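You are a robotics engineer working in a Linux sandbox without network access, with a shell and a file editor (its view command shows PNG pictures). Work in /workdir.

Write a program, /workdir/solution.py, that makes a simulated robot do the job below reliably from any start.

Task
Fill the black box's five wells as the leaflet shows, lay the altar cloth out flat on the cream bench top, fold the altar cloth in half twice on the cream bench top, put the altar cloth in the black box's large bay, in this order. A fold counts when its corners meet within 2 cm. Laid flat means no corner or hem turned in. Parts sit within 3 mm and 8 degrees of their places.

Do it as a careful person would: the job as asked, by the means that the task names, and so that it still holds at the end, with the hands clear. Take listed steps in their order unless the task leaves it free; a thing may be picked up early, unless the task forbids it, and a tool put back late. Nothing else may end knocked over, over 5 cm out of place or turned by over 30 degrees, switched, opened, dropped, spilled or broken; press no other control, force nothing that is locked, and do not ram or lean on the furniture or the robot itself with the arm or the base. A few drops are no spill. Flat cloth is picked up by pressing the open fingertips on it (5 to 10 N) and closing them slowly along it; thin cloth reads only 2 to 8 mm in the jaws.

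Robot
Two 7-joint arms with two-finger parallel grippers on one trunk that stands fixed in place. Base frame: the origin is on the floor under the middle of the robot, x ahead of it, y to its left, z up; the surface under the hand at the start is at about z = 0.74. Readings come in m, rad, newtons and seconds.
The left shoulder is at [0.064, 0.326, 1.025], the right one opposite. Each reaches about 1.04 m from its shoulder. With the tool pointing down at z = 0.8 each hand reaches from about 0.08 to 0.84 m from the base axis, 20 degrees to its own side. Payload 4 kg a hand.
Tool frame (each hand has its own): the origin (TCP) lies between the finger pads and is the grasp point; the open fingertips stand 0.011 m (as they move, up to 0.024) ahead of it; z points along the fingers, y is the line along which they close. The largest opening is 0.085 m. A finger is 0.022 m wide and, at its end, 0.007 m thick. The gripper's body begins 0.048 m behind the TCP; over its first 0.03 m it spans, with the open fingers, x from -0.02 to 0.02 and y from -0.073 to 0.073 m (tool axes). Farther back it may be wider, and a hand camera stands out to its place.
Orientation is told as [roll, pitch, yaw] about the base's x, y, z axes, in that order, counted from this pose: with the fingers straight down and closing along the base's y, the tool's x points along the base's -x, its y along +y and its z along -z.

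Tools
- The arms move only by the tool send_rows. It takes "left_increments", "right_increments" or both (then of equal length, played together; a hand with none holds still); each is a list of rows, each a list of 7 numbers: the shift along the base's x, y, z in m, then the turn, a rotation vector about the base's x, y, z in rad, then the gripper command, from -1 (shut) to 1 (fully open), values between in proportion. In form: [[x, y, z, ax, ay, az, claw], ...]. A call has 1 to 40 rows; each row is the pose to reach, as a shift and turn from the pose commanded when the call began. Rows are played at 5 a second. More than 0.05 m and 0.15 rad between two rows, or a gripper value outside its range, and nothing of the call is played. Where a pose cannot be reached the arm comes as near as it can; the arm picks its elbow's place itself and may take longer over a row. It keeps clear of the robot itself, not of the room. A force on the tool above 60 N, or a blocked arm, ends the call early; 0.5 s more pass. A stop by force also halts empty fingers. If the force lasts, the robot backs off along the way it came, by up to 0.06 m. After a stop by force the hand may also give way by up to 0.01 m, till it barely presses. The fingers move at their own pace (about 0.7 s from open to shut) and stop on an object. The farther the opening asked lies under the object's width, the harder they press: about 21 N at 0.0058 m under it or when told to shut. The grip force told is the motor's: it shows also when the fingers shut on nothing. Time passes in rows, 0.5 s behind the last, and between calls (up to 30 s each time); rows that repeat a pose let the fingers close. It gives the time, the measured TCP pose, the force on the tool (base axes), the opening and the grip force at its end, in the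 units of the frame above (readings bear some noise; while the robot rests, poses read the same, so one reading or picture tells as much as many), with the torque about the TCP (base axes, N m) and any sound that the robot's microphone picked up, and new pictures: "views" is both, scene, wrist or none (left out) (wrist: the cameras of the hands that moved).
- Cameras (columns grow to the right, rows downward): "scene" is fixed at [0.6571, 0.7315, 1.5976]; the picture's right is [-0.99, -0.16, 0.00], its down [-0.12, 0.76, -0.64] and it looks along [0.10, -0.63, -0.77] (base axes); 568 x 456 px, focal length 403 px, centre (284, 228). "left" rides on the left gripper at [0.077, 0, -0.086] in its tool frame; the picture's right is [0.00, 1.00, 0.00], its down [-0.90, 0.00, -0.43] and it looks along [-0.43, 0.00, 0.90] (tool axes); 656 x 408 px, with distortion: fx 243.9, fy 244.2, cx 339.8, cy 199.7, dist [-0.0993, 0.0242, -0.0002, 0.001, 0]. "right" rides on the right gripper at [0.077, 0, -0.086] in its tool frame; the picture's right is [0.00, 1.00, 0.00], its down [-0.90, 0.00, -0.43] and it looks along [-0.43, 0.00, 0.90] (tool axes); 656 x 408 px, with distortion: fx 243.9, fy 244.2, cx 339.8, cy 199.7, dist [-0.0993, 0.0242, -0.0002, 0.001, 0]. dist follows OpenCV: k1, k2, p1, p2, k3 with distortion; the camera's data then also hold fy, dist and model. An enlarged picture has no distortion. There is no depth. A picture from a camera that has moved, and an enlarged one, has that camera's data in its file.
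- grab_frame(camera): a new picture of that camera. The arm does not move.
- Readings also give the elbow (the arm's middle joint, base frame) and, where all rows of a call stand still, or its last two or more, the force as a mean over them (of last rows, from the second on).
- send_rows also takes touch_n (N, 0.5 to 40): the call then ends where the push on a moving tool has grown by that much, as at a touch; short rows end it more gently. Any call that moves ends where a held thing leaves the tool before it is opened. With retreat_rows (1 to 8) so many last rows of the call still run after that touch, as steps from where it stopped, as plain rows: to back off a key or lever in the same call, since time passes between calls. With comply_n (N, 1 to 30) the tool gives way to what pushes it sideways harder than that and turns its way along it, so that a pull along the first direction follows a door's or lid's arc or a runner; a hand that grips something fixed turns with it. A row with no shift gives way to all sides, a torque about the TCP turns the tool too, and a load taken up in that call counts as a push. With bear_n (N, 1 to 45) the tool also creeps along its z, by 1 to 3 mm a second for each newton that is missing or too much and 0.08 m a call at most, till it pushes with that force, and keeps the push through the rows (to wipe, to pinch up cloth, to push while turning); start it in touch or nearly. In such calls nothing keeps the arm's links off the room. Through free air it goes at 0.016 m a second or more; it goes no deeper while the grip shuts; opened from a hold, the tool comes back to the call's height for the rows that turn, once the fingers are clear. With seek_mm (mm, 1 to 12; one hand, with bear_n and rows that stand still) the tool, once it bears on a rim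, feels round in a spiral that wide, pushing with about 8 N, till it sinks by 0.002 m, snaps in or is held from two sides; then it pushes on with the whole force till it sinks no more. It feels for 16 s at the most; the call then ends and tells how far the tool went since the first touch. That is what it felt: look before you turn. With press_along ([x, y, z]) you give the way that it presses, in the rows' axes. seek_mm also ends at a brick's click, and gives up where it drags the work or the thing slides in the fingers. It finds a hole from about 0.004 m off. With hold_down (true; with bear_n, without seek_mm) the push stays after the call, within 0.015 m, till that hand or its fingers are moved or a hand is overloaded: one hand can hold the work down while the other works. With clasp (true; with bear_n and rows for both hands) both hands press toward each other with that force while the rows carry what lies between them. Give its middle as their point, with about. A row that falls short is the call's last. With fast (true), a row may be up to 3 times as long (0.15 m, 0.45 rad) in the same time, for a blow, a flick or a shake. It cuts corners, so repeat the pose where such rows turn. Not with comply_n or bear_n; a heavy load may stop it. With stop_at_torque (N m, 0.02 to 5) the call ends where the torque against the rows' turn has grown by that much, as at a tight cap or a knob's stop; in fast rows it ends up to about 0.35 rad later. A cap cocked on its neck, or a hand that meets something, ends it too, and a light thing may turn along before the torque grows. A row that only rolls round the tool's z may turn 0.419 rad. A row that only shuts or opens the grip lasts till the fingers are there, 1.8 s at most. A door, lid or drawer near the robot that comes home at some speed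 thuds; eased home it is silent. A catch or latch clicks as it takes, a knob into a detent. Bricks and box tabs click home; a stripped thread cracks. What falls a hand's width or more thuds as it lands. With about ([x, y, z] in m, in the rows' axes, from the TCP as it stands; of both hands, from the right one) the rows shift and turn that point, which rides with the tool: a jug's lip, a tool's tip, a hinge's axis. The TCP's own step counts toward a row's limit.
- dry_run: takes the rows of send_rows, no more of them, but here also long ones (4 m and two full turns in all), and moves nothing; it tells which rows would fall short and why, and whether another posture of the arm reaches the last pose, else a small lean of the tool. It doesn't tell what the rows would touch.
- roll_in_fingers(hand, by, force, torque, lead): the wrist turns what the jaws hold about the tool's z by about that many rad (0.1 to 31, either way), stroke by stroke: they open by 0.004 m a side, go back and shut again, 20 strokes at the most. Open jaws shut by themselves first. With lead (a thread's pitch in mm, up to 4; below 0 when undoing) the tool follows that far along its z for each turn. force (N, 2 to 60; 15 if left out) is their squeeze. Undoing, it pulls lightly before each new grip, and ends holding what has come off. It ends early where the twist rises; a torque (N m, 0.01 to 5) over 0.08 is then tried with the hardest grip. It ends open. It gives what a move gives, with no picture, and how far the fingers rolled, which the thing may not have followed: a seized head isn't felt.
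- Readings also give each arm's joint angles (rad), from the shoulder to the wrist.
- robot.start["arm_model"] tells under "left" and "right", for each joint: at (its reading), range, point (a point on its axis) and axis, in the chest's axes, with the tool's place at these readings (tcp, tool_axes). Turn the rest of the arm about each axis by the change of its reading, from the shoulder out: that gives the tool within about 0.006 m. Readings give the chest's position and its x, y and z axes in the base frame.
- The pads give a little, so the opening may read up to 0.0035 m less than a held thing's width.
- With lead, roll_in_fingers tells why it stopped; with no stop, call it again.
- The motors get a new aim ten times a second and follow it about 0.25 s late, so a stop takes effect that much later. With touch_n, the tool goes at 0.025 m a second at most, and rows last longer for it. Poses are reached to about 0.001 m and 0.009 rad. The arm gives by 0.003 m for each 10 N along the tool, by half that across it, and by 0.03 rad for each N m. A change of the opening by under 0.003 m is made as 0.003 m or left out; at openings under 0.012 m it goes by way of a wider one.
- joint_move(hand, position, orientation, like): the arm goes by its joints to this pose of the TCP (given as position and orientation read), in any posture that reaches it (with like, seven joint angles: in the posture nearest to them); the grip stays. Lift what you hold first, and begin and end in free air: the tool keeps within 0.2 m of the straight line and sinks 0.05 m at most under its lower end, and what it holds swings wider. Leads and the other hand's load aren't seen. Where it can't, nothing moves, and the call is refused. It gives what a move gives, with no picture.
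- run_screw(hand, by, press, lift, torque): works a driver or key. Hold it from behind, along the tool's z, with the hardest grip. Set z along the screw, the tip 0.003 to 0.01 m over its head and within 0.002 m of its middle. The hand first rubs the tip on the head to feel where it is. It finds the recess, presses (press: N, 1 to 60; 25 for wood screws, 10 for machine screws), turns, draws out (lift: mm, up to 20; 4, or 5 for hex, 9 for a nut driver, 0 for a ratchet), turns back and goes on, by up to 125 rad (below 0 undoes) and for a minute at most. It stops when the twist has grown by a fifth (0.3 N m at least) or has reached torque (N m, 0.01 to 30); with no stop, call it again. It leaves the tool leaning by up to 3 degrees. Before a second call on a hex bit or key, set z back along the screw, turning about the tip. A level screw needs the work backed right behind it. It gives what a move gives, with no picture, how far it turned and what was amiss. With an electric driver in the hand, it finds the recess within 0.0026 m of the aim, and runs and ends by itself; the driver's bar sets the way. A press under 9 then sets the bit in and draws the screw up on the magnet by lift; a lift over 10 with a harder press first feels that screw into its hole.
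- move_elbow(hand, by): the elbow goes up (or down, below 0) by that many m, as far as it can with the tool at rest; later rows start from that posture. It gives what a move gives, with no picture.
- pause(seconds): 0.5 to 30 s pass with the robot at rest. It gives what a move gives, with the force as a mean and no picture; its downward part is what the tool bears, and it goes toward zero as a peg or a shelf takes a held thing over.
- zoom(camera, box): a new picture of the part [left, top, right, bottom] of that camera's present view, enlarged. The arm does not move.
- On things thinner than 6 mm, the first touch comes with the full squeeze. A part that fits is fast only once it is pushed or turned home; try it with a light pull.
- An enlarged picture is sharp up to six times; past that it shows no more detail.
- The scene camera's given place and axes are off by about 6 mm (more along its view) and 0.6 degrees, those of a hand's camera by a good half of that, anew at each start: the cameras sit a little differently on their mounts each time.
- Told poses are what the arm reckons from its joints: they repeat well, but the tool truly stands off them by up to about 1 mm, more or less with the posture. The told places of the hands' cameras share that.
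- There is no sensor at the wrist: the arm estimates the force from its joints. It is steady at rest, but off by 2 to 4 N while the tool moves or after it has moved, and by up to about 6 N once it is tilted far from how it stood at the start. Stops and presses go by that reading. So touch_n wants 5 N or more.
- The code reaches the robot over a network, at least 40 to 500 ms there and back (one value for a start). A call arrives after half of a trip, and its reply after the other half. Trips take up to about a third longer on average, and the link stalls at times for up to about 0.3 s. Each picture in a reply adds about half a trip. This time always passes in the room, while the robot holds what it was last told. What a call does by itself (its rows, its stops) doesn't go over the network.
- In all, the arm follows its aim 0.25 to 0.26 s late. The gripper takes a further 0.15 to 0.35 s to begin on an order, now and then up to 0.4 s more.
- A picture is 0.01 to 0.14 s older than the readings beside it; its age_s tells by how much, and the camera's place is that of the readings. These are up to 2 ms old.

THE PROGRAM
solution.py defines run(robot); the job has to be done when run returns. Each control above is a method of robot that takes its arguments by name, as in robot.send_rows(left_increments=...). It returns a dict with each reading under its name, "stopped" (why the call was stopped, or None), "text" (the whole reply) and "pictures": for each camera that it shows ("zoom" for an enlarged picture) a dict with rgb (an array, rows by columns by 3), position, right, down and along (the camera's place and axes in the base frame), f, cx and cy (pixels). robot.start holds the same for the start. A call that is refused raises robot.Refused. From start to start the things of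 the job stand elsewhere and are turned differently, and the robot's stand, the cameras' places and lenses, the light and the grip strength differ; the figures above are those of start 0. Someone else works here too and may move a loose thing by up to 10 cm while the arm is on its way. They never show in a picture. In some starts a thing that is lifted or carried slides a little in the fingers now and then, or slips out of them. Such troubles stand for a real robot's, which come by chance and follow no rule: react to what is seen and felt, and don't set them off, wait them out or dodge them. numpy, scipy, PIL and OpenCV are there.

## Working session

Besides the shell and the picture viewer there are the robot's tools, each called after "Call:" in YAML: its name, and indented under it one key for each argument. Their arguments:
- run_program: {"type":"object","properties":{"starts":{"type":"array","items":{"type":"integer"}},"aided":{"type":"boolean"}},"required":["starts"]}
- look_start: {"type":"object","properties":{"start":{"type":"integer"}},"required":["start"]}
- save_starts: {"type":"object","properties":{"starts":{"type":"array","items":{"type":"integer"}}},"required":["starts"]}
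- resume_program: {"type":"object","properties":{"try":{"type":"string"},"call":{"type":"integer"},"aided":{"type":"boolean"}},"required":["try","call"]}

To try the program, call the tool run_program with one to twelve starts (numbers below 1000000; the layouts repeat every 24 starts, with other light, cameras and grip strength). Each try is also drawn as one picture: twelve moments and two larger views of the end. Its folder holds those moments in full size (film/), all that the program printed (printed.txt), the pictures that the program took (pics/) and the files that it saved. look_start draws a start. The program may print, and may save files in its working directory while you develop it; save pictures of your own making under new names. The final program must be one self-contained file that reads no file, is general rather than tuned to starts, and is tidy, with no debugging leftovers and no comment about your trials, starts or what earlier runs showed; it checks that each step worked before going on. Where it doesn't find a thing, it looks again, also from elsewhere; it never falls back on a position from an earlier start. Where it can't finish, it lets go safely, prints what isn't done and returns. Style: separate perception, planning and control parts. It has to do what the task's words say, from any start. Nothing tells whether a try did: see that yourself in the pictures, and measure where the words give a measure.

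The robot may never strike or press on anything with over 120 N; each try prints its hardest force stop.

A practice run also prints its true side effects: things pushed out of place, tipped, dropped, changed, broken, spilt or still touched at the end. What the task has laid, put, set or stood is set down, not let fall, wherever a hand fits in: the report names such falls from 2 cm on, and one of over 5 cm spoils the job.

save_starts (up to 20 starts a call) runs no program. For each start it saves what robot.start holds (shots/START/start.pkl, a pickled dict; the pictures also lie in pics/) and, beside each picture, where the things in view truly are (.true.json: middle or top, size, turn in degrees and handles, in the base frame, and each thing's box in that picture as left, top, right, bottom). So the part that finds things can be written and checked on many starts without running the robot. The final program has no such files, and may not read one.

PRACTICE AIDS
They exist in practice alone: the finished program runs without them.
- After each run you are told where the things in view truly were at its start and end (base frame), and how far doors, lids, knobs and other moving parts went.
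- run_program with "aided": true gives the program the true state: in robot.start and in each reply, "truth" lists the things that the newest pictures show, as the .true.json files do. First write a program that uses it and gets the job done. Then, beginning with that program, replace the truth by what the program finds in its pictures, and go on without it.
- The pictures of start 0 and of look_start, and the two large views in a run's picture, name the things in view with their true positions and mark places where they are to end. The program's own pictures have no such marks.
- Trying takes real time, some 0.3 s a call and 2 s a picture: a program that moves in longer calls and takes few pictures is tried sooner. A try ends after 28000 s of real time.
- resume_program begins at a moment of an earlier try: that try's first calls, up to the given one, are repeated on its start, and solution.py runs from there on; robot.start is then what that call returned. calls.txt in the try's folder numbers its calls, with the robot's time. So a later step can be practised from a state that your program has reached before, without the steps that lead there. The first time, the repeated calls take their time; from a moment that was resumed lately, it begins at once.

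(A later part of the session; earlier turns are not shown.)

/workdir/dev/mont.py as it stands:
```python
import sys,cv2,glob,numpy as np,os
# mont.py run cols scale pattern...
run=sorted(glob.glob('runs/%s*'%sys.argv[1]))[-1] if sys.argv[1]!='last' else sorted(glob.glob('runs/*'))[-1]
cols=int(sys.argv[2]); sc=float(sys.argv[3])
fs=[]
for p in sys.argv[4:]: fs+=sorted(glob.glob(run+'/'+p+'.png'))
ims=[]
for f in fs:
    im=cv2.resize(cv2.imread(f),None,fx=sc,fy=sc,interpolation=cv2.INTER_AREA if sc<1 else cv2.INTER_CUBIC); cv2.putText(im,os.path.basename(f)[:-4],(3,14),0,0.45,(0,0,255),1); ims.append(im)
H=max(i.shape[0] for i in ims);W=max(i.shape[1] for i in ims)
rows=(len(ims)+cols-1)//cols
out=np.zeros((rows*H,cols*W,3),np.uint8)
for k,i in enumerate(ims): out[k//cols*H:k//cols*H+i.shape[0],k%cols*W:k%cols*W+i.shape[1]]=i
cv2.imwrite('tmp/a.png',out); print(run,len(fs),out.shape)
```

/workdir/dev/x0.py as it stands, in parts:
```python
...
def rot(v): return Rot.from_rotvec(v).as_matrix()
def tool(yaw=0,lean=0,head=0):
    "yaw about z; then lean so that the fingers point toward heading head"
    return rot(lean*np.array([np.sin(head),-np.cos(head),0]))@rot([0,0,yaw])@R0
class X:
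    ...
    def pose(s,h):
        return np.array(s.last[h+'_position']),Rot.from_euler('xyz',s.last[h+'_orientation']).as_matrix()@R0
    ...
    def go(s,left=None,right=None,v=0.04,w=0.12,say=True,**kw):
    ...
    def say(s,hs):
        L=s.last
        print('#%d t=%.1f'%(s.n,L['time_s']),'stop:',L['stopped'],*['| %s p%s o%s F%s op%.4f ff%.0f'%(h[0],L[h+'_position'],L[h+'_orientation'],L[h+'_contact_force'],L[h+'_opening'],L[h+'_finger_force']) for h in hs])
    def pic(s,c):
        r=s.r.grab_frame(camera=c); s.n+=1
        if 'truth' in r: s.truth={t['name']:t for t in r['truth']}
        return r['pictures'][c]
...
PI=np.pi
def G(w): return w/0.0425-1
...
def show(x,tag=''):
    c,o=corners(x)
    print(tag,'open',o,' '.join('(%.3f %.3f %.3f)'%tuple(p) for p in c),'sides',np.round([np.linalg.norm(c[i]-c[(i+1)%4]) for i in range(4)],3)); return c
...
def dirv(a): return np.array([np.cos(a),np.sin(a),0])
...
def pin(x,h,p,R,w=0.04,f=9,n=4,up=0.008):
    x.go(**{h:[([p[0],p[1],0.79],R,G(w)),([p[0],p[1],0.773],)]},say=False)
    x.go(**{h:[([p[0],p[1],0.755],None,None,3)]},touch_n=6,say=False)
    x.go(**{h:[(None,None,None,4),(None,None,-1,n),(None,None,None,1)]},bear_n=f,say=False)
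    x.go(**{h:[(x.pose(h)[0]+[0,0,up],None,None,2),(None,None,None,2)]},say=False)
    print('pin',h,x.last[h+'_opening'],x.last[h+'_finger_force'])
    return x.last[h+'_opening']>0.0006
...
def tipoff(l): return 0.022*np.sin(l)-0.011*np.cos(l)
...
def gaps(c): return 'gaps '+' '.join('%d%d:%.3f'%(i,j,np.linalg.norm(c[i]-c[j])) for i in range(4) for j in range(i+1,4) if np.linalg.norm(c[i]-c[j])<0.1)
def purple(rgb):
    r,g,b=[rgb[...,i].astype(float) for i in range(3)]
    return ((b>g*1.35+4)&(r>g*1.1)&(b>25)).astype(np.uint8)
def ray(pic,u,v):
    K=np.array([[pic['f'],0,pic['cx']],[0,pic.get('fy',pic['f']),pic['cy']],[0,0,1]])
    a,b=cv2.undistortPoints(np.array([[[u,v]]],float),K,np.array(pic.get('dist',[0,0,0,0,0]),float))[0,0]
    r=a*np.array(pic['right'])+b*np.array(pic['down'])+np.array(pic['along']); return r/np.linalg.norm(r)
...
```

View /workdir/tmp/a.png

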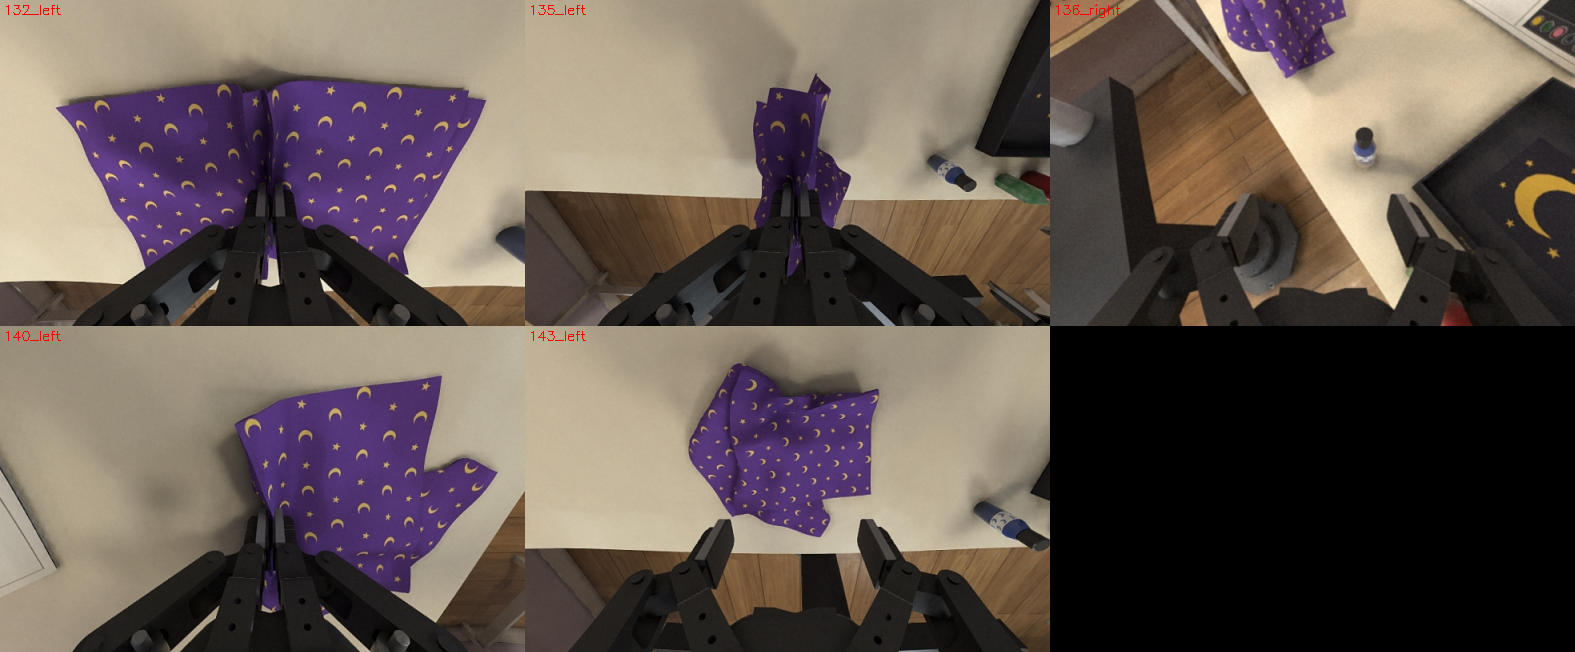

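```bash
cd /workdir; tail -9 runs/028_start9/calls.txt
cat > dev/e24.py <<'E'
def run(robot):
    x=X(robot); x.last=robot.pause(seconds=0.5); c=show(x,'start'); x.say(['left','right'])
    d=np.array([1.,0,0]); e=np.array([0,1.,0])
    pa,pb=x.pose('right')[0],x.pose('left')[0]; span=np.linalg.norm(pa-pb); RA=x.pose('right')[1]; RB=x.pose('left')[1]
    RO=rot(d*0.3); RA=RO@RA; RB=RO@RB
    def both(P,**k):
        x.go(right=[(q-d*span/2,RA,None,n) for q,n in P],left=[(q+d*span/2,RB,None,n) for q,n in P],say=False,**k); c=show(x,'  '); print('    ',gaps(c))
    X0=0.62
    both([(np.array([X0,0.27,0.935]),8),(np.array([X0,0.27,0.908]),3)])
    both([(np.array([X0,0.15,0.875]),6)],views='wrist')
    both([(np.array([X0,-0.02,0.775]),10)],views='wrist')
    x.go(**{h:[(None,None,G(0.03),1),(None,None,None,2),(x.pose(h)[0]+[0,-0.02,0.08],)] for h in('left','right')},say=False); c=show(x,'released'); print(gaps(c))
    x.go(left=[([0.65,0.06,0.89],tool(PI),1)],right=[([0.5,-0.15,0.92],)],say=False); x.pic('left')
E
cat dev/x0.py dev/e24.py > solution.py
```

```text
100 247.9 s send_rows
101 249.4 s send_rows
102 249.6 s grab_frame
103 249.9 s grab_frame
104 252.5 s send_rows
105 256.4 s send_rows
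106 259.7 s send_rows
107 262.4 s send_rows
108 262.6 s grab_frame
```

Call:
resume_program:
  try: "028_start9"
  call: 104
  aided: true

```text
start 9: the program ran to its end; ended at 267 s after 7 calls; force stops 0; side effects: none; picture: runs/032_start9/film.png
truly, at the start (base frame, m): altar kit box middle [0.701, -0.363, 0.757], turned -89.0 degrees; votive candle middle [0.539, -0.362, 0.769], turned -97.0 degrees; moon oil bottle middle [0.569, -0.167, 0.779], turned -83.0 degrees; rose salt jar middle [0.67, -0.577, 0.771], turned -113.0 degrees; jade point middle [0.536, -0.31, 0.776], turned -61.0 degrees; incense tube middle [0.542, -0.476, 0.772], turned -73.0 degrees; altar cloth middle [0.677, 0.299, 0.761], its own corners [[0.578, 0.373, 0.742], [0.596, 0.225, 0.741], [0.648, 0.178, 0.741], [0.799, 0.33, 0.741]], 33% lying open; cream bench top top [0.85, 0.0, 0.74], turned 180.0 degrees; black box's large bay top [0.701, -0.337, 0.744], turned -179.0 degrees
truly, at the end (base frame, m): altar kit box middle [0.701, -0.363, 0.757], turned -89.0 degrees; votive candle middle [0.539, -0.362, 0.769], turned -97.0 degrees; moon oil bottle middle [0.569, -0.167, 0.779], turned -83.0 degrees; rose salt jar middle [0.67, -0.577, 0.771], turned -113.0 degrees; jade point middle [0.536, -0.31, 0.776], turned -61.0 degrees; altar cloth middle [0.631, 0.101, 0.747], its own corners [[0.708, 0.172, 0.749], [0.703, 0.179, 0.749], [0.709, 0.177, 0.744], [0.714, 0.143, 0.741]], 28% lying open; cream bench top top [0.85, 0.0, 0.74], turned 180.0 degrees; black box's large bay top [0.701, -0.337, 0.744], turned -179.0 degrees; leaflet middle [0.984, -0.05, 0.873], turned -98.0 degrees
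start open 0.11 (0.706 0.084 0.780) (0.704 0.076 0.775) (0.714 0.067 0.770) (0.708 0.032 0.785) sides [0.01  0.014 0.039 0.052]
#0 t=253.9 stop: None | l p[0.6676, 0.0598, 0.9341] o[0.014, -0.083, -3.122] F[-0.6, -0.2, 0.7] op0.0032 ff36 | r p[0.5666, 0.0547, 0.9234] o[-0.002, 0.499, -3.124] F[-1.5, -0.6, -0.2] op0.0036 ff9
   open 0.12 (0.700 0.294 0.757) (0.694 0.294 0.750) (0.710 0.280 0.743) (0.695 0.246 0.753) sides [0.009 0.022 0.038 0.048]
     gaps 01:0.009 02:0.022 03:0.048 12:0.022 13:0.048 23:0.038
   open 0.15 (0.708 0.215 0.748) (0.704 0.221 0.746) (0.710 0.217 0.743) (0.707 0.171 0.741) sides [0.007 0.008 0.046 0.045]
     gaps 01:0.007 02:0.006 03:0.045 12:0.008 13:0.050 23:0.046
  !! 3 None {'left': np.float64(0.088), 'right': np.float64(0.078)} ['left hand out of reach, approached as far as the arm can: row 6 (row 6: joint 4 at its end (1 is at the shoulder); short by 0.009 m and 0.0 rad)']
   open 0.22 (0.708 0.170 0.749) (0.703 0.177 0.749) (0.709 0.176 0.744) (0.714 0.142 0.741) sides [0.009 0.008 0.034 0.03 ]
     gaps 01:0.009 02:0.008 03:0.030 12:0.008 13:0.038 23:0.034
  !! 4 None {'left': np.float64(0.072), 'right': np.float64(0.055)} ['left hand out of reach, approached as far as the arm can: row 4 (row 4: joint 4 at its end (1 is at the shoulder); short by 0.016 m and 0.0 rad)']
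released open 0.28 (0.708 0.172 0.749) (0.703 0.179 0.749) (0.709 0.177 0.744) (0.714 0.143 0.741) sides [0.009 0.008 0.034 0.031]
gaps 01:0.009 02:0.007 03:0.031 12:0.008 13:0.038 23:0.034
```

```bash
cd /workdir; python3 dev/mont.py last 3 0.8 'pics/*'
```

```text
runs/032_start9 7 (978, 1575, 3)
```

View /workdir/tmp/a.png

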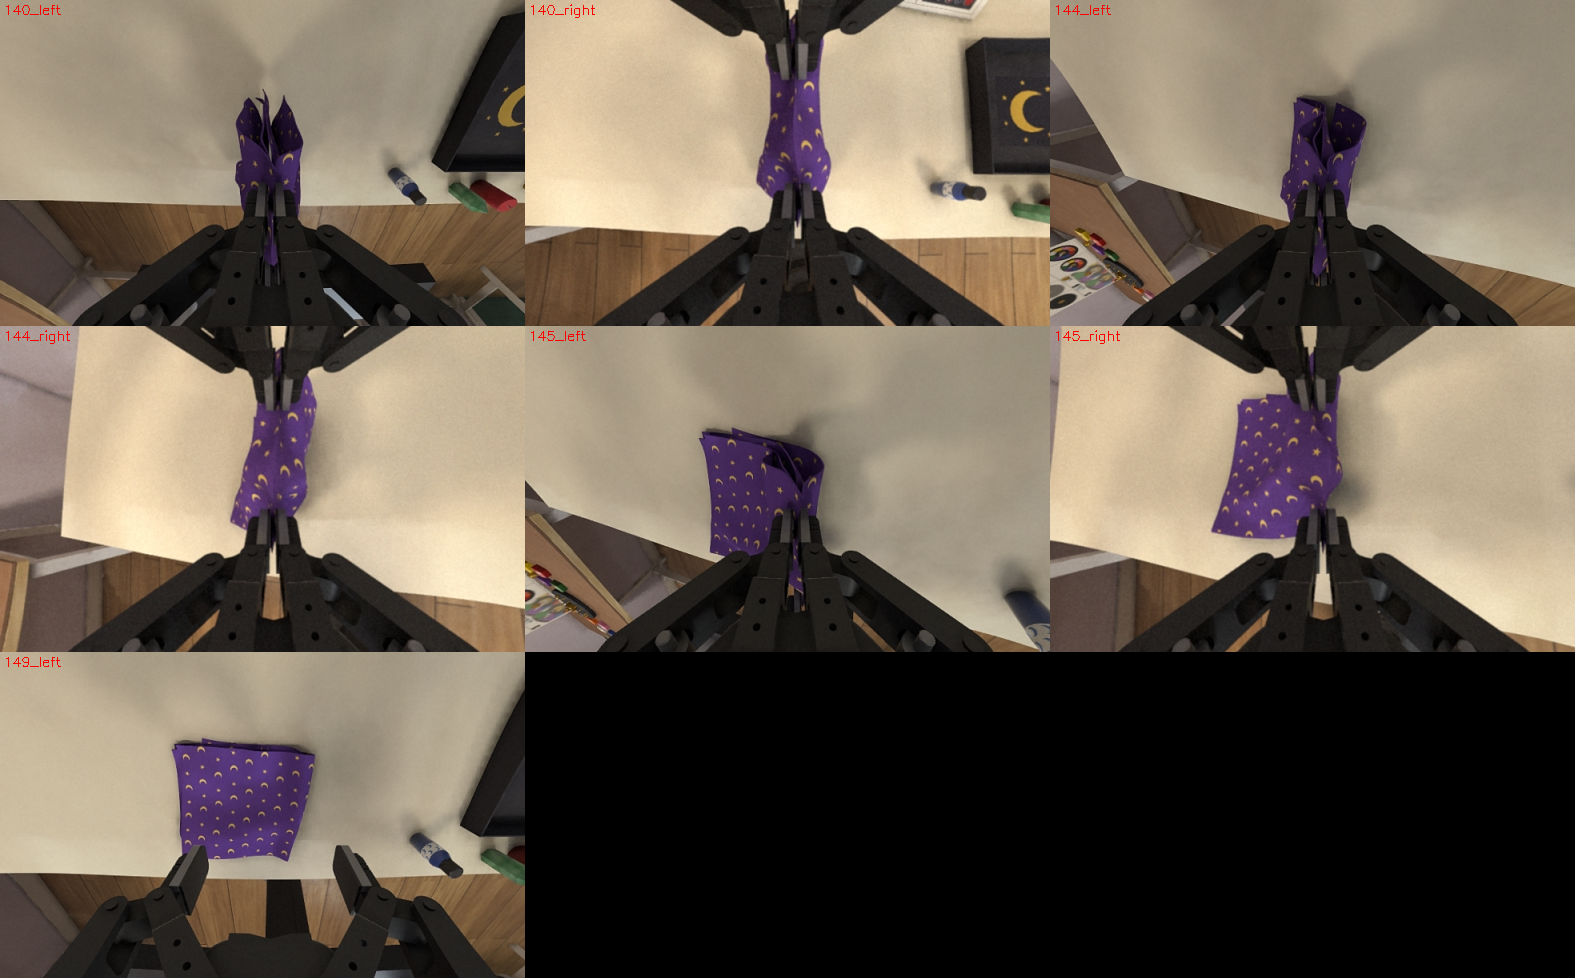

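```bash
cd /workdir
cat > dev/e25.py <<'E'
def run(robot):
    x=X(robot); x.last=robot.pause(seconds=0.5); c=show(x,'start'); x.say(['left','right'])
    d=np.array([1.,0,0]); e=np.array([0,1.,0])
    pa,pb=x.pose('right')[0],x.pose('left')[0]; RA=x.pose('right')[1]; RB=x.pose('left')[1]
    x.go(right=[(pa+[0,0,UP],None,None,3)],left=[(pb+[0,0,UP],None,None,3)],say=False); show(x,'up'); x.pic('left')
    x.go(left=[(None,None,G(0.045),1),(None,None,None,1)],say=False); x.pic('left'); x.pic('right')
    x.go(left=[([pb[0]+0.008,pb[1],0.772],None,None,3),(None,None,-1,4),(None,None,None,1)]); show(x,'regrip'); x.pic('left'); x.pic('right')
    pa,pb=x.pose('right')[0],x.pose('left')[0]; span=np.linalg.norm((pa-pb)[:2]); dz=np.array([0,0,(pa[2]-pb[2])/2*0.7])
    def both(P,**k):
        x.go(right=[(q-d*span/2+dz,RA,None,n) for q,n in P],left=[(q+d*span/2-dz,RB,None,n) for q,n in P],say=False,**k); c=show(x,'  '); print('    ',gaps(c),x.last['left_opening'],x.last['right_opening'])
    X0=0.62
    both([(np.array([X0,0.05,0.915]),8)],views='wrist')
    RO=rot(-d*0.3); RA=RO@RA; RB=RO@RB
    both([(np.array([X0,0.06,0.90]),3),(np.array([X0,0.16,0.87]),5),(np.array([X0,0.30,0.785]),8),(np.array([X0,0.35,0.782]),3)],views='wrist')
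    x.go(**{h:[(None,None,G(0.03),1),(None,None,None,2),(x.pose(h)[0]+[0,0.03,0.08],)] for h in('left','right')},say=False); c=show(x,'released'); print(gaps(c))
    x.go(left=[([0.65,0.27,0.89],tool(PI),1)],right=[([0.5,-0.05,0.92],)],say=False); x.pic('left')
UP=0.022
E
cat dev/x0.py dev/e25.py > solution.py
```

```text
(no output)
```

Call:
resume_program:
  try: "028_start9"
  call: 103
  aided: true

```text
start 9: the program ran to its end; ended at 278 s after 14 calls; force stops 0; side effects: none; picture: runs/033_start9/film.png
truly, at the start (base frame, m): altar kit box middle [0.701, -0.363, 0.757], turned -89.0 degrees; votive candle middle [0.539, -0.362, 0.769], turned -97.0 degrees; moon oil bottle middle [0.569, -0.167, 0.779], turned -83.0 degrees; rose salt jar middle [0.67, -0.577, 0.771], turned -113.0 degrees; jade point middle [0.536, -0.31, 0.776], turned -61.0 degrees; incense tube middle [0.542, -0.476, 0.772], turned -73.0 degrees; altar cloth middle [0.677, 0.299, 0.761], its own corners [[0.578, 0.373, 0.742], [0.596, 0.225, 0.741], [0.648, 0.178, 0.741], [0.799, 0.33, 0.741]], 33% lying open; cream bench top top [0.85, 0.0, 0.74], turned 180.0 degrees; black box's large bay top [0.701, -0.337, 0.744], turned -179.0 degrees
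truly, at the end (base frame, m): altar kit box middle [0.701, -0.363, 0.757], turned -89.0 degrees; votive candle middle [0.539, -0.362, 0.769], turned -97.0 degrees; moon oil bottle middle [0.569, -0.167, 0.779], turned -83.0 degrees; rose salt jar middle [0.67, -0.577, 0.771], turned -113.0 degrees; jade point middle [0.536, -0.31, 0.776], turned -61.0 degrees; incense tube middle [0.542, -0.476, 0.772], turned -73.0 degrees; altar cloth middle [0.635, 0.212, 0.745], its own corners [[0.719, 0.159, 0.741], [0.714, 0.148, 0.741], [0.722, 0.147, 0.741], [0.721, 0.151, 0.747]], 27% lying open; black box's large bay top [0.701, -0.337, 0.744], turned -179.0 degrees
start open 0.43 (0.711 0.194 0.746) (0.707 0.189 0.744) (0.701 -0.079 0.741) (0.702 -0.075 0.742) sides [0.007 0.268 0.004 0.269]
#0 t=251.2 stop: None | l p[0.6677, 0.0582, 0.7676] o[0.014, -0.084, -3.122] F[-1.5, 0.0, 2.1] op0.0032 ff37 | r p[0.5705, 0.0606, 0.7681] o[-0.012, 0.511, -3.128] F[0.2, 1.3, 14.0] op0.0060 ff17
  !! 1 None {'left': np.float64(0.002), 'right': np.float64(0.012)} []
up open 0.42 (0.706 0.192 0.747) (0.704 0.189 0.745) (0.703 -0.079 0.741) (0.704 -0.074 0.742) sides [0.004 0.268 0.005 0.266]
#6 t=264.6 stop: None | l p[0.6759, 0.058, 0.7728] o[0.016, -0.084, -3.122] F[-0.1, -1.0, 2.8] op0.0041 ff36
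regrip open 0.4 (0.717 0.170 0.746) (0.713 0.169 0.744) (0.717 -0.055 0.741) (0.717 -0.054 0.743) sides [0.005 0.224 0.002 0.224]
   open 0.09 (0.702 0.072 0.767) (0.700 0.064 0.765) (0.708 0.050 0.764) (0.704 0.037 0.768) sides [0.008 0.016 0.014 0.035]
     gaps 01:0.008 02:0.023 03:0.035 12:0.016 13:0.027 23:0.014 0.0041 0.0036
  !! 10 None {'left': np.float64(0.108), 'right': np.float64(0.117)} ['right hand out of reach, approached as far as the arm can: row 13 (row 13: joint 4 at its end (1 is at the shoulder); short by 0.009 m and 0.0 rad)']
   open 0.2 (0.719 0.160 0.741) (0.714 0.149 0.741) (0.723 0.149 0.742) (0.722 0.154 0.746) sides [0.012 0.009 0.006 0.008]
     gaps 01:0.012 02:0.012 03:0.008 12:0.009 13:0.011 23:0.006 0.0041 0.0036
  !! 11 None {'left': np.float64(0.057), 'right': np.float64(0.077)} ['right hand out of reach, approached as far as the arm can: row 4 (row 4: joint 4 at its end (1 is at the shoulder); short by 0.02 m and 0.0 rad)']
released open 0.27 (0.719 0.159 0.741) (0.714 0.148 0.741) (0.722 0.147 0.741) (0.721 0.151 0.747) sides [0.012 0.008 0.007 0.01 ]
gaps 01:0.012 02:0.012 03:0.010 12:0.008 13:0.010 23:0.007
```

```bash
cd /workdir; python3 dev/mont.py last 3 0.8 'pics/*'
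```

```text
runs/033_start9 11 (1304, 1575, 3)
```

View /workdir/tmp/a.png

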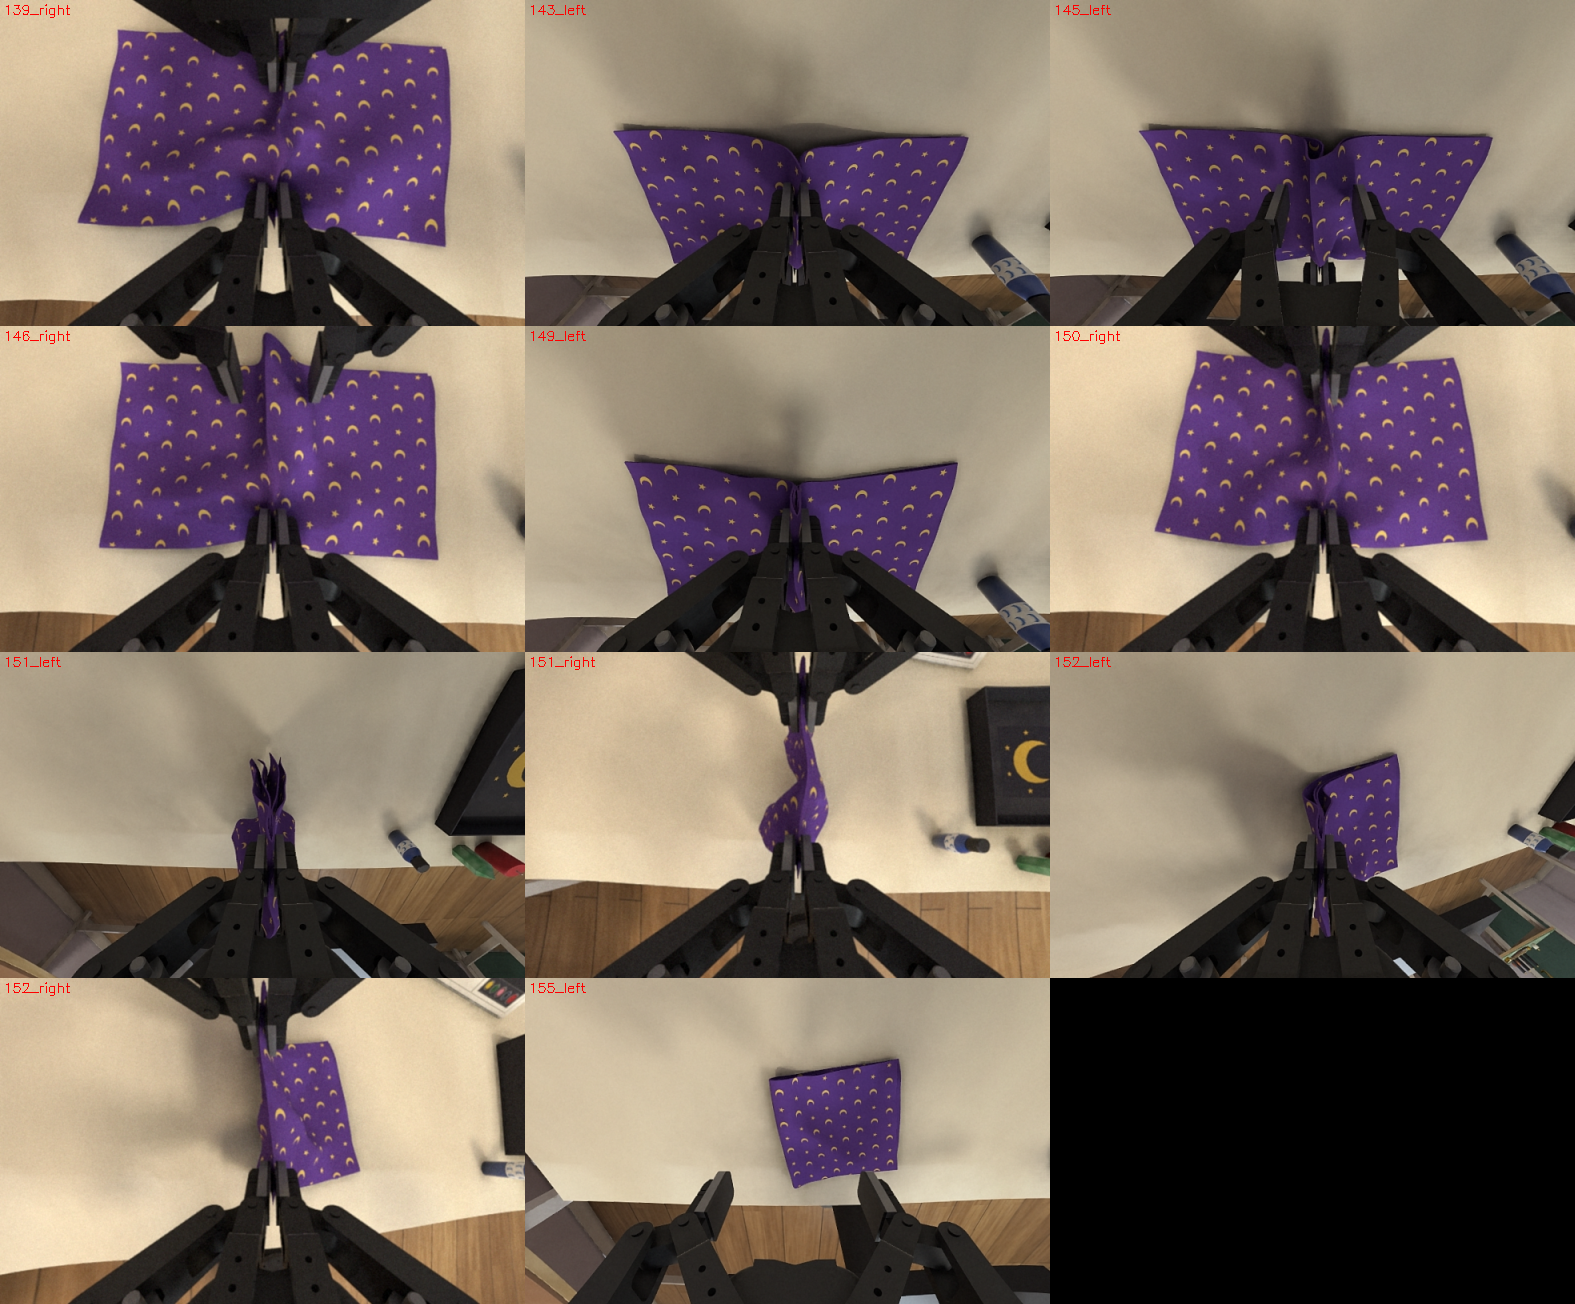

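```bash
cd /workdir; tail -2 runs/033_start9/calls.txt
cat > dev/e26.py <<'E'
def run(robot):
    x=X(robot); x.last=robot.pause(seconds=0.5); c=show(x,'start'); 
    pic=x.pic('left'); m=purple(pic['rgb']); v,u=np.nonzero(cv2.morphologyEx(m,cv2.MORPH_OPEN,np.ones((3,3))))
    o=np.array(pic['position']); P=np.array([o+r*(0.746-o[2])/r[2] for r in (ray(pic,a,b) for a,b in list(zip(u,v))[::7])])
    (cx,cy),(w,h),an=cv2.minAreaRect((P[:,:2]*1000).astype(np.float32)); print(cx,cy,w,h,an)
    an=np.radians((an+45)%90-45); d=dirv(an); e=dirv(an+PI/2); ctr=np.array([cx,cy,0])/1000; ext=((P-ctr)@e).max()
    R=tool(an+PI/2,0.35,an-PI/2)
    x.go(left=[(ctr+e*ext+[0,0,0.86],R)],say=False)
    pin(x,'left',ctr+e*(ext-0.018+tipoff(0.35)),R,0.05,f=25); c=show(x,'pinched'); print(gaps(c)); x.pic('left')
    p=x.pose('left')[0]
    x.go(left=[(p+[0,0.02,0.07],)],v=0.02,say=False); c=show(x,'up'); print(gaps(c)); x.pic('left')
    x.go(left=[(p+[0,0.02,0.17],tool(an+PI/2))],v=0.02,say=False); c=show(x,'hang'); print(gaps(c)); x.pic('left'); x.pic('right')
    x.go(left=[(p+[0,0.02,0.15],),(p+[0,0.12,0.11],),(p+[0,0.25,0.005],R)],v=0.025,say=False); c=show(x,'down'); print(gaps(c))
    p=x.pose('left')[0]
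    x.go(left=[(None,None,G(0.05),1),(None,None,None,2),(p+[0,0.01,0.08],)],say=False); c=show(x,'released'); print(gaps(c))
    x.go(left=[(p+[0,-0.07,0.12],tool(PI),1)],say=False); x.pic('left')
E
cat dev/x0.py dev/e26.py > solution.py
```

```text
116 278.1 s send_rows
117 278.3 s grab_frame
```

Call:
resume_program:
  try: "033_start9"
  call: 117
  aided: true

```text
start 9: the program ran to its end; ended at 313 s after 17 calls; force stops 0; side effects: none; picture: runs/034_start9/film.png
truly, at the start (base frame, m): altar kit box middle [0.701, -0.363, 0.757], turned -89.0 degrees; votive candle middle [0.539, -0.362, 0.769], turned -97.0 degrees; moon oil bottle middle [0.569, -0.167, 0.779], turned -83.0 degrees; rose salt jar middle [0.67, -0.577, 0.771], turned -113.0 degrees; jade point middle [0.536, -0.31, 0.776], turned -61.0 degrees; incense tube middle [0.542, -0.476, 0.772], turned -73.0 degrees; altar cloth middle [0.677, 0.299, 0.761], its own corners [[0.578, 0.373, 0.742], [0.596, 0.225, 0.741], [0.648, 0.178, 0.741], [0.799, 0.33, 0.741]], 33% lying open; cream bench top top [0.85, 0.0, 0.74], turned 180.0 degrees; black box's large bay top [0.701, -0.337, 0.744], turned -179.0 degrees
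truly, at the end (base frame, m): altar kit box middle [0.701, -0.363, 0.757], turned -89.0 degrees; votive candle middle [0.539, -0.362, 0.769], turned -97.0 degrees; moon oil bottle middle [0.569, -0.167, 0.779], turned -83.0 degrees; rose salt jar middle [0.67, -0.577, 0.771], turned -113.0 degrees; jade point middle [0.536, -0.31, 0.776], turned -61.0 degrees; incense tube middle [0.542, -0.476, 0.772], turned -73.0 degrees; altar cloth middle [0.616, 0.432, 0.754], its own corners [[0.579, 0.421, 0.741], [0.627, 0.317, 0.741], [0.64, 0.297, 0.744], [0.702, 0.428, 0.745]], 28% lying open; cream bench top top [0.85, 0.0, 0.74], turned 180.0 degrees; black box's large bay top [0.701, -0.337, 0.744], turned -179.0 degrees
start open 0.27 (0.719 0.159 0.741) (0.714 0.148 0.741) (0.722 0.147 0.741) (0.721 0.151 0.747) sides [0.012 0.008 0.007 0.01 ]
626.69677734375 215.7877197265625 156.78492736816406 153.39895629882812 10.548850059509277
pin left 0.0076 11.3
pinched open 0.22 (0.723 0.160 0.741) (0.718 0.150 0.741) (0.726 0.148 0.742) (0.721 0.162 0.746) sides [0.011 0.008 0.015 0.006]
gaps 01:0.011 02:0.012 03:0.006 12:0.008 13:0.013 23:0.015
up open 0.21 (0.719 0.209 0.741) (0.716 0.198 0.741) (0.724 0.196 0.741) (0.702 0.217 0.746) sides [0.011 0.008 0.031 0.019]
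gaps 01:0.011 02:0.014 03:0.019 12:0.008 13:0.024 23:0.031
hang open 0.16 (0.587 0.371 0.759) (0.674 0.299 0.741) (0.703 0.302 0.741) (0.647 0.243 0.800) sides [0.114 0.029 0.1   0.147]
gaps 12:0.029 13:0.086
down open 0.27 (0.581 0.421 0.741) (0.624 0.317 0.741) (0.635 0.295 0.741) (0.701 0.421 0.741) sides [0.113 0.025 0.142 0.12 ]
gaps 12:0.025
released open 0.28 (0.579 0.421 0.741) (0.627 0.317 0.741) (0.640 0.297 0.744) (0.702 0.428 0.745) sides [0.115 0.024 0.145 0.123]
gaps 12:0.024
```

```bash
cd /workdir; python3 dev/mont.py last 3 0.8 'pics/*'
```

```text
runs/034_start9 7 (978, 1575, 3)
```

View /workdir/tmp/a.png

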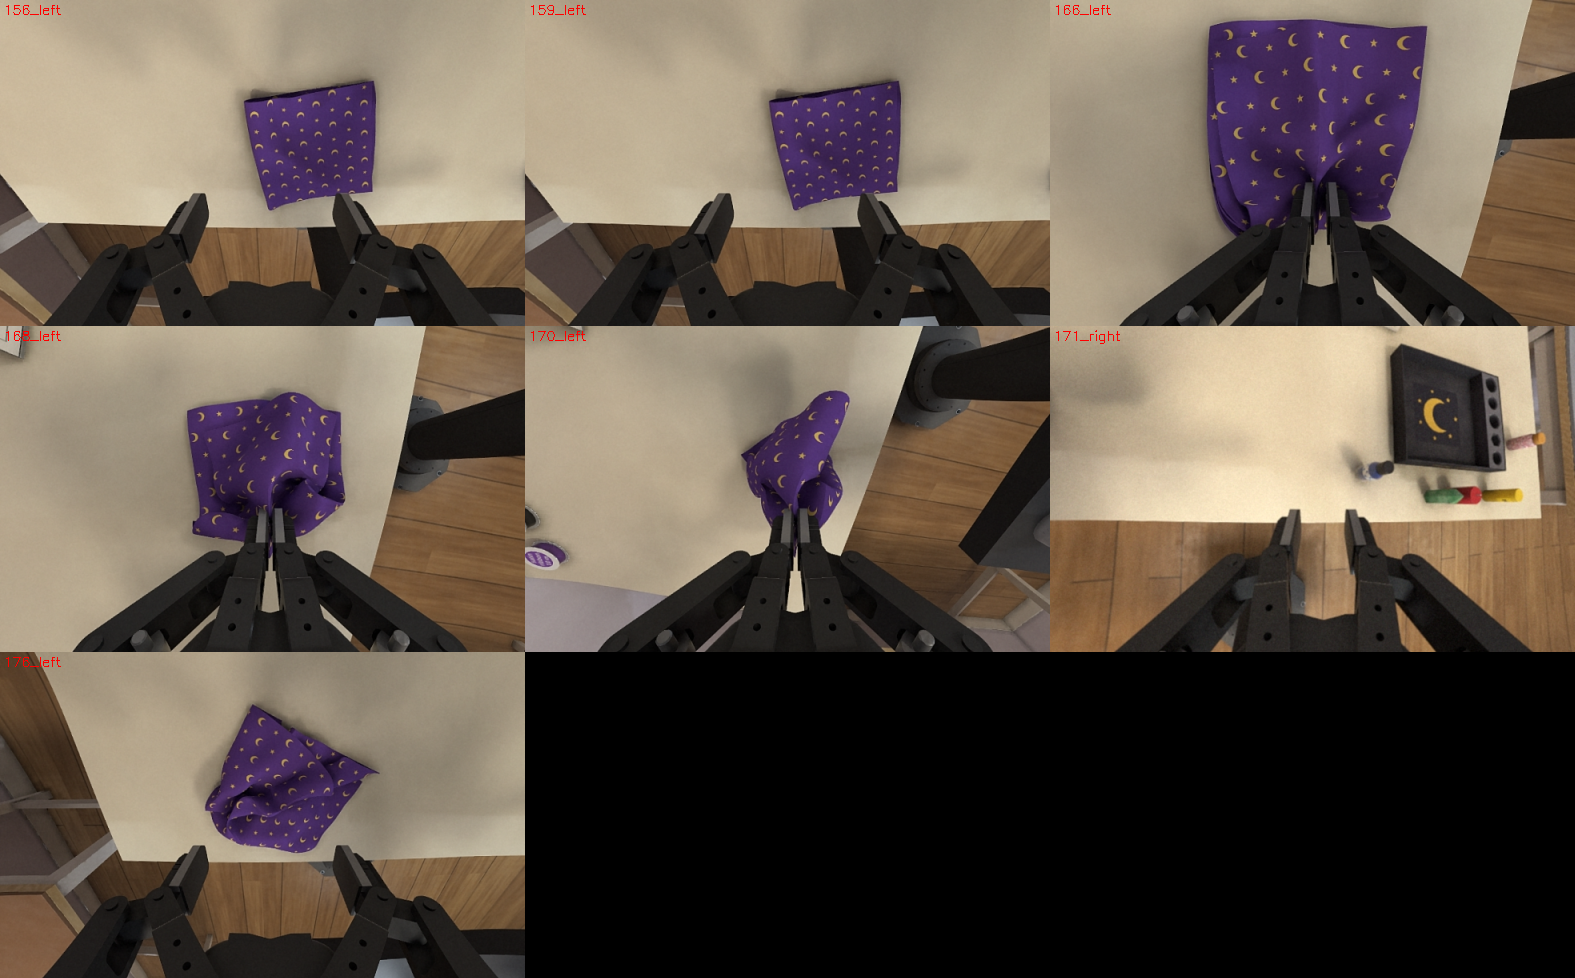

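```bash
cd /workdir; python3 - <<'E'
import pickle,json,glob,numpy as np
for s in range(24):
    d=pickle.load(open(f'shots/{s}/start.pkl','rb'))
    T={}
    for f in glob.glob(f'shots/{s}/pics/*.true.json'):
        j=json.load(open(f))
        for t in (j if isinstance(j,list) else j.get('things',j)): T[t['name']]=t
    b=T.get('altar kit box',{}); be=T.get('cream bench top',{}); lf=T.get('leaflet',{})
    print(s,'L',np.round(d['left_position'],2),np.round(d['left_joint angles'],1),'R',np.round(d['right_position'],2),np.round(d['right_joint angles'],1),'box',b.get('centre',[0]*3)[:2],b.get('yaw'),'bench',be.get('top'), 'lf',lf.get('centre'),lf.get('yaw'))
E
```

```text
0 L [0.47 0.27 1.07] [ 2.4 -0.8  1.4  1.5  0.8  1.7  2.2] R [ 0.52 -0.15  1.03] [-0.   0.6 -0.7  1.3  0.3  1.4  2.5] box [0.764, -0.326] -80.0 bench [0.85, 0.1, 0.74] lf None None
1 L [0.51 0.19 1.03] [-0.1  0.5 -0.7  1.4  0.3  1.4  2.6] R [ 0.51 -0.19  0.99] [-0.2  0.6 -0.8  1.5  0.4  1.3  2.5] box [0.777, -0.287] -93.0 bench [0.9, 0.05, 0.74] lf None None
2 L [0.44 0.15 1.09] [-0.1  0.4 -0.8  1.4  0.3  1.5  2.4] R [ 0.49 -0.24  1.07] [-0.5  0.5 -1.2  1.4  0.5  1.5  2.5] box [0.755, -0.391] -94.0 bench [0.9, -0.05, 0.74] lf None None
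3 L [0.52 0.17 1.01] [-0.   0.5 -0.6  1.4  0.3  1.3  2.6] R [ 0.3  -0.58  1.08] [-0.8  0.1  0.   1.7 -0.   1.4 -2.3] box [0.769, -0.378] -93.0 bench [0.9, 0.05, 0.74] lf None None
4 L [0.51 0.18 1.02] [-0.2  0.5 -0.8  1.4  0.4  1.4  2.5] R [ 0.51 -0.18  1.  ] [-0.2  0.6 -0.8  1.4  0.4  1.3  2.5] box [0.754, -0.323] -93.0 bench [0.9, 0.05, 0.74] lf None None
5 L [0.52 0.15 1.01] [-0.   0.6 -0.7  1.4  0.4  1.4  2.5] R [ 0.43 -0.17  1.09] [-0.2  0.3 -0.8  1.5  0.2  1.5  2.5] box [0.763, -0.372] -102.0 bench [0.9, 0.05, 0.74] lf None None
6 L [0.51 0.17 1.04] [-0.1  0.5 -0.7  1.3  0.3  1.4  2.5] R [ 0.49 -0.24  1.03] [-0.4  0.5 -0.9  1.5  0.4  1.4  2.6] box [0.712, -0.288] -88.0 bench [0.85, 0.0, 0.74] lf None None
7 L [0.5  0.22 1.06] [-0.   0.4 -0.4  1.4  0.2  1.4  2.8] R [ 0.49 -0.23  1.05] [-0.4  0.6 -1.2  1.4  0.5  1.5  2.4] box [0.761, -0.365] -92.0 bench [0.9, 0.05, 0.74] lf None None
8 L [0.43 0.16 1.09] [-0.2  0.3 -0.8  1.4  0.3  1.5  2.5] R [ 0.52 -0.16  1.03] [-0.1  0.6 -0.7  1.3  0.4  1.4  2.5] box [0.735, -0.328] -110.0 bench [0.85, 0.1, 0.74] lf None None
9 L [0.52 0.16 1.04] [-0.   0.5 -0.6  1.3  0.3  1.4  2.6] R [ 0.48 -0.25  1.02] [-0.5  0.6 -1.2  1.5  0.5  1.4  2.4] box [0.701, -0.363] -89.0 bench [0.85, 0.0, 0.74] lf None None
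10 L [0.48 0.25 1.07] [-0.1  0.3 -0.4  1.4  0.1  1.4  2.8] R [ 0.42 -0.19  1.08] [-0.4  0.3 -1.   1.5  0.3  1.5  2.5] box [0.746, -0.335] -88.0 bench [0.9, 0.05, 0.74] lf None None
11 L [0.53 0.12 1.  ] [ 0.1  0.6 -0.6  1.3  0.3  1.3  2.5] R [ 0.5  -0.21  1.01] [-0.3  0.5 -0.9  1.5  0.4  1.4  2.5] box [0.762, -0.319] -83.0 bench [0.85, 0.0, 0.74] lf None None
12 L [0.44 0.12 1.05] [ 0.1  0.4 -0.6  1.4  0.2  1.4  2.5] R [ 0.48 -0.26  1.04] [-0.6  0.6 -1.4  1.5  0.6  1.5  2.4] box [0.708, -0.308] -96.0 bench [0.85, 0.0, 0.74] lf None None
13 L [0.43 0.17 1.08] [-0.1  0.3 -0.6  1.5  0.2  1.4  2.6] R [ 0.46 -0.29  1.04] [-0.8  0.7 -1.5  1.6  0.7  1.5  2.4] box [0.752, -0.389] -93.0 bench [0.85, 0.0, 0.74] lf None None
14 L [0.51 0.2  1.05] [-0.2  0.5 -0.7  1.4  0.3  1.4  2.6] R [ 0.32 -0.56  1.06] [-0.7  0.1  0.1  1.7 -0.   1.3 -2.4] box [0.767, -0.223] -98.0 bench [0.9, 0.05, 0.74] lf None None
15 L [0.44 0.12 1.06] [ 0.   0.4 -0.7  1.4  0.3  1.4  2.4] R [ 0.42 -0.19  1.07] [-0.3  0.3 -0.9  1.5  0.2  1.4  2.5] box [0.723, -0.379] -105.0 bench [0.85, 0.0, 0.74] lf None None
16 L [ 0.37 -0.04  1.02] [ 0.9  0.4  0.1  1.4 -0.   1.3  2.3] R [ 0.06 -0.8   1.03] [-1.4  0.4  0.2  1.4 -0.1  1.3 -1.5] box [0.387, -0.71] -116.0 bench [0.672, -0.601, 0.74] lf None None
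17 L [0.49 0.24 1.06] [-0.5  0.5 -1.1  1.4  0.5  1.5  2.5] R [ 0.51 -0.19  1.05] [-0.2  0.5 -0.8  1.3  0.4  1.4  2.5] box [0.752, -0.328] -90.0 bench [0.9, 0.05, 0.74] lf None None
18 L [0.51 0.18 1.04] [-0.1  0.5 -0.7  1.3  0.3  1.4  2.6] R [ 0.48 -0.25  1.07] [-0.5  0.5 -1.2  1.4  0.5  1.5  2.5] box [0.697, -0.356] -89.0 bench [0.85, 0.0, 0.74] lf None None
19 L [0.52 0.17 0.99] [-0.1  0.6 -0.7  1.4  0.4  1.3  2.5] R [ 0.49 -0.3   1.01] [-0.6  0.5 -1.   1.5  0.5  1.3  2.6] box [0.701, -0.386] -84.0 bench [0.85, 0.0, 0.74] lf None None
20 L [0.51 0.2  1.05] [-0.1  0.5 -0.6  1.4  0.3  1.4  2.6] R [ 0.49 -0.24  1.02] [-0.5  0.5 -1.1  1.5  0.5  1.4  2.5] box [0.765, -0.293] -91.0 bench [0.9, 0.05, 0.74] lf None None
21 L [0.5  0.21 1.04] [-0.1  0.4 -0.6  1.4  0.2  1.4  2.7] R [ 0.5  -0.22  1.06] [-0.4  0.6 -1.1  1.4  0.5  1.5  2.5] box [0.765, -0.282] -92.0 bench [0.9, 0.05, 0.74] lf None None
22 L [0.45 0.3  1.04] [-0.8  0.7 -1.5  1.6  0.7  1.5  2.4] R [ 0.45 -0.11  1.09] [ 0.2  0.3 -0.4  1.3  0.1  1.5  2.5] box [0.749, -0.249] -92.0 bench [0.9, 0.15, 0.74] lf None None
23 L [0.49 0.24 1.05] [-0.5  0.6 -1.2  1.4  0.6  1.5  2.4] R [ 0.43 -0.16  1.09] [-0.1  0.3 -0.8  1.4  0.2  1.5  2.5] box [0.749, -0.297] -95.0 bench [0.9, 0.05, 0.74] lf None None
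```

```bash
cd /workdir; python3 - <<'E'
import cv2,numpy as np,glob
ims=[cv2.imread(f) for s in (16,3) for f in sorted(glob.glob(f'shots/{s}/pics/*.png'))]
out=np.zeros((912,656*3,3),np.uint8)
for k,i in enumerate(ims[:6]): out[k//3*456:k//3*456+i.shape[0],k%3*656:k%3*656+i.shape[1]]=i
cv2.imwrite('tmp/a.png',cv2.resize(out,None,fx=0.8,fy=0.8,interpolation=cv2.INTER_AREA))
E
```

```text
(no output)
```

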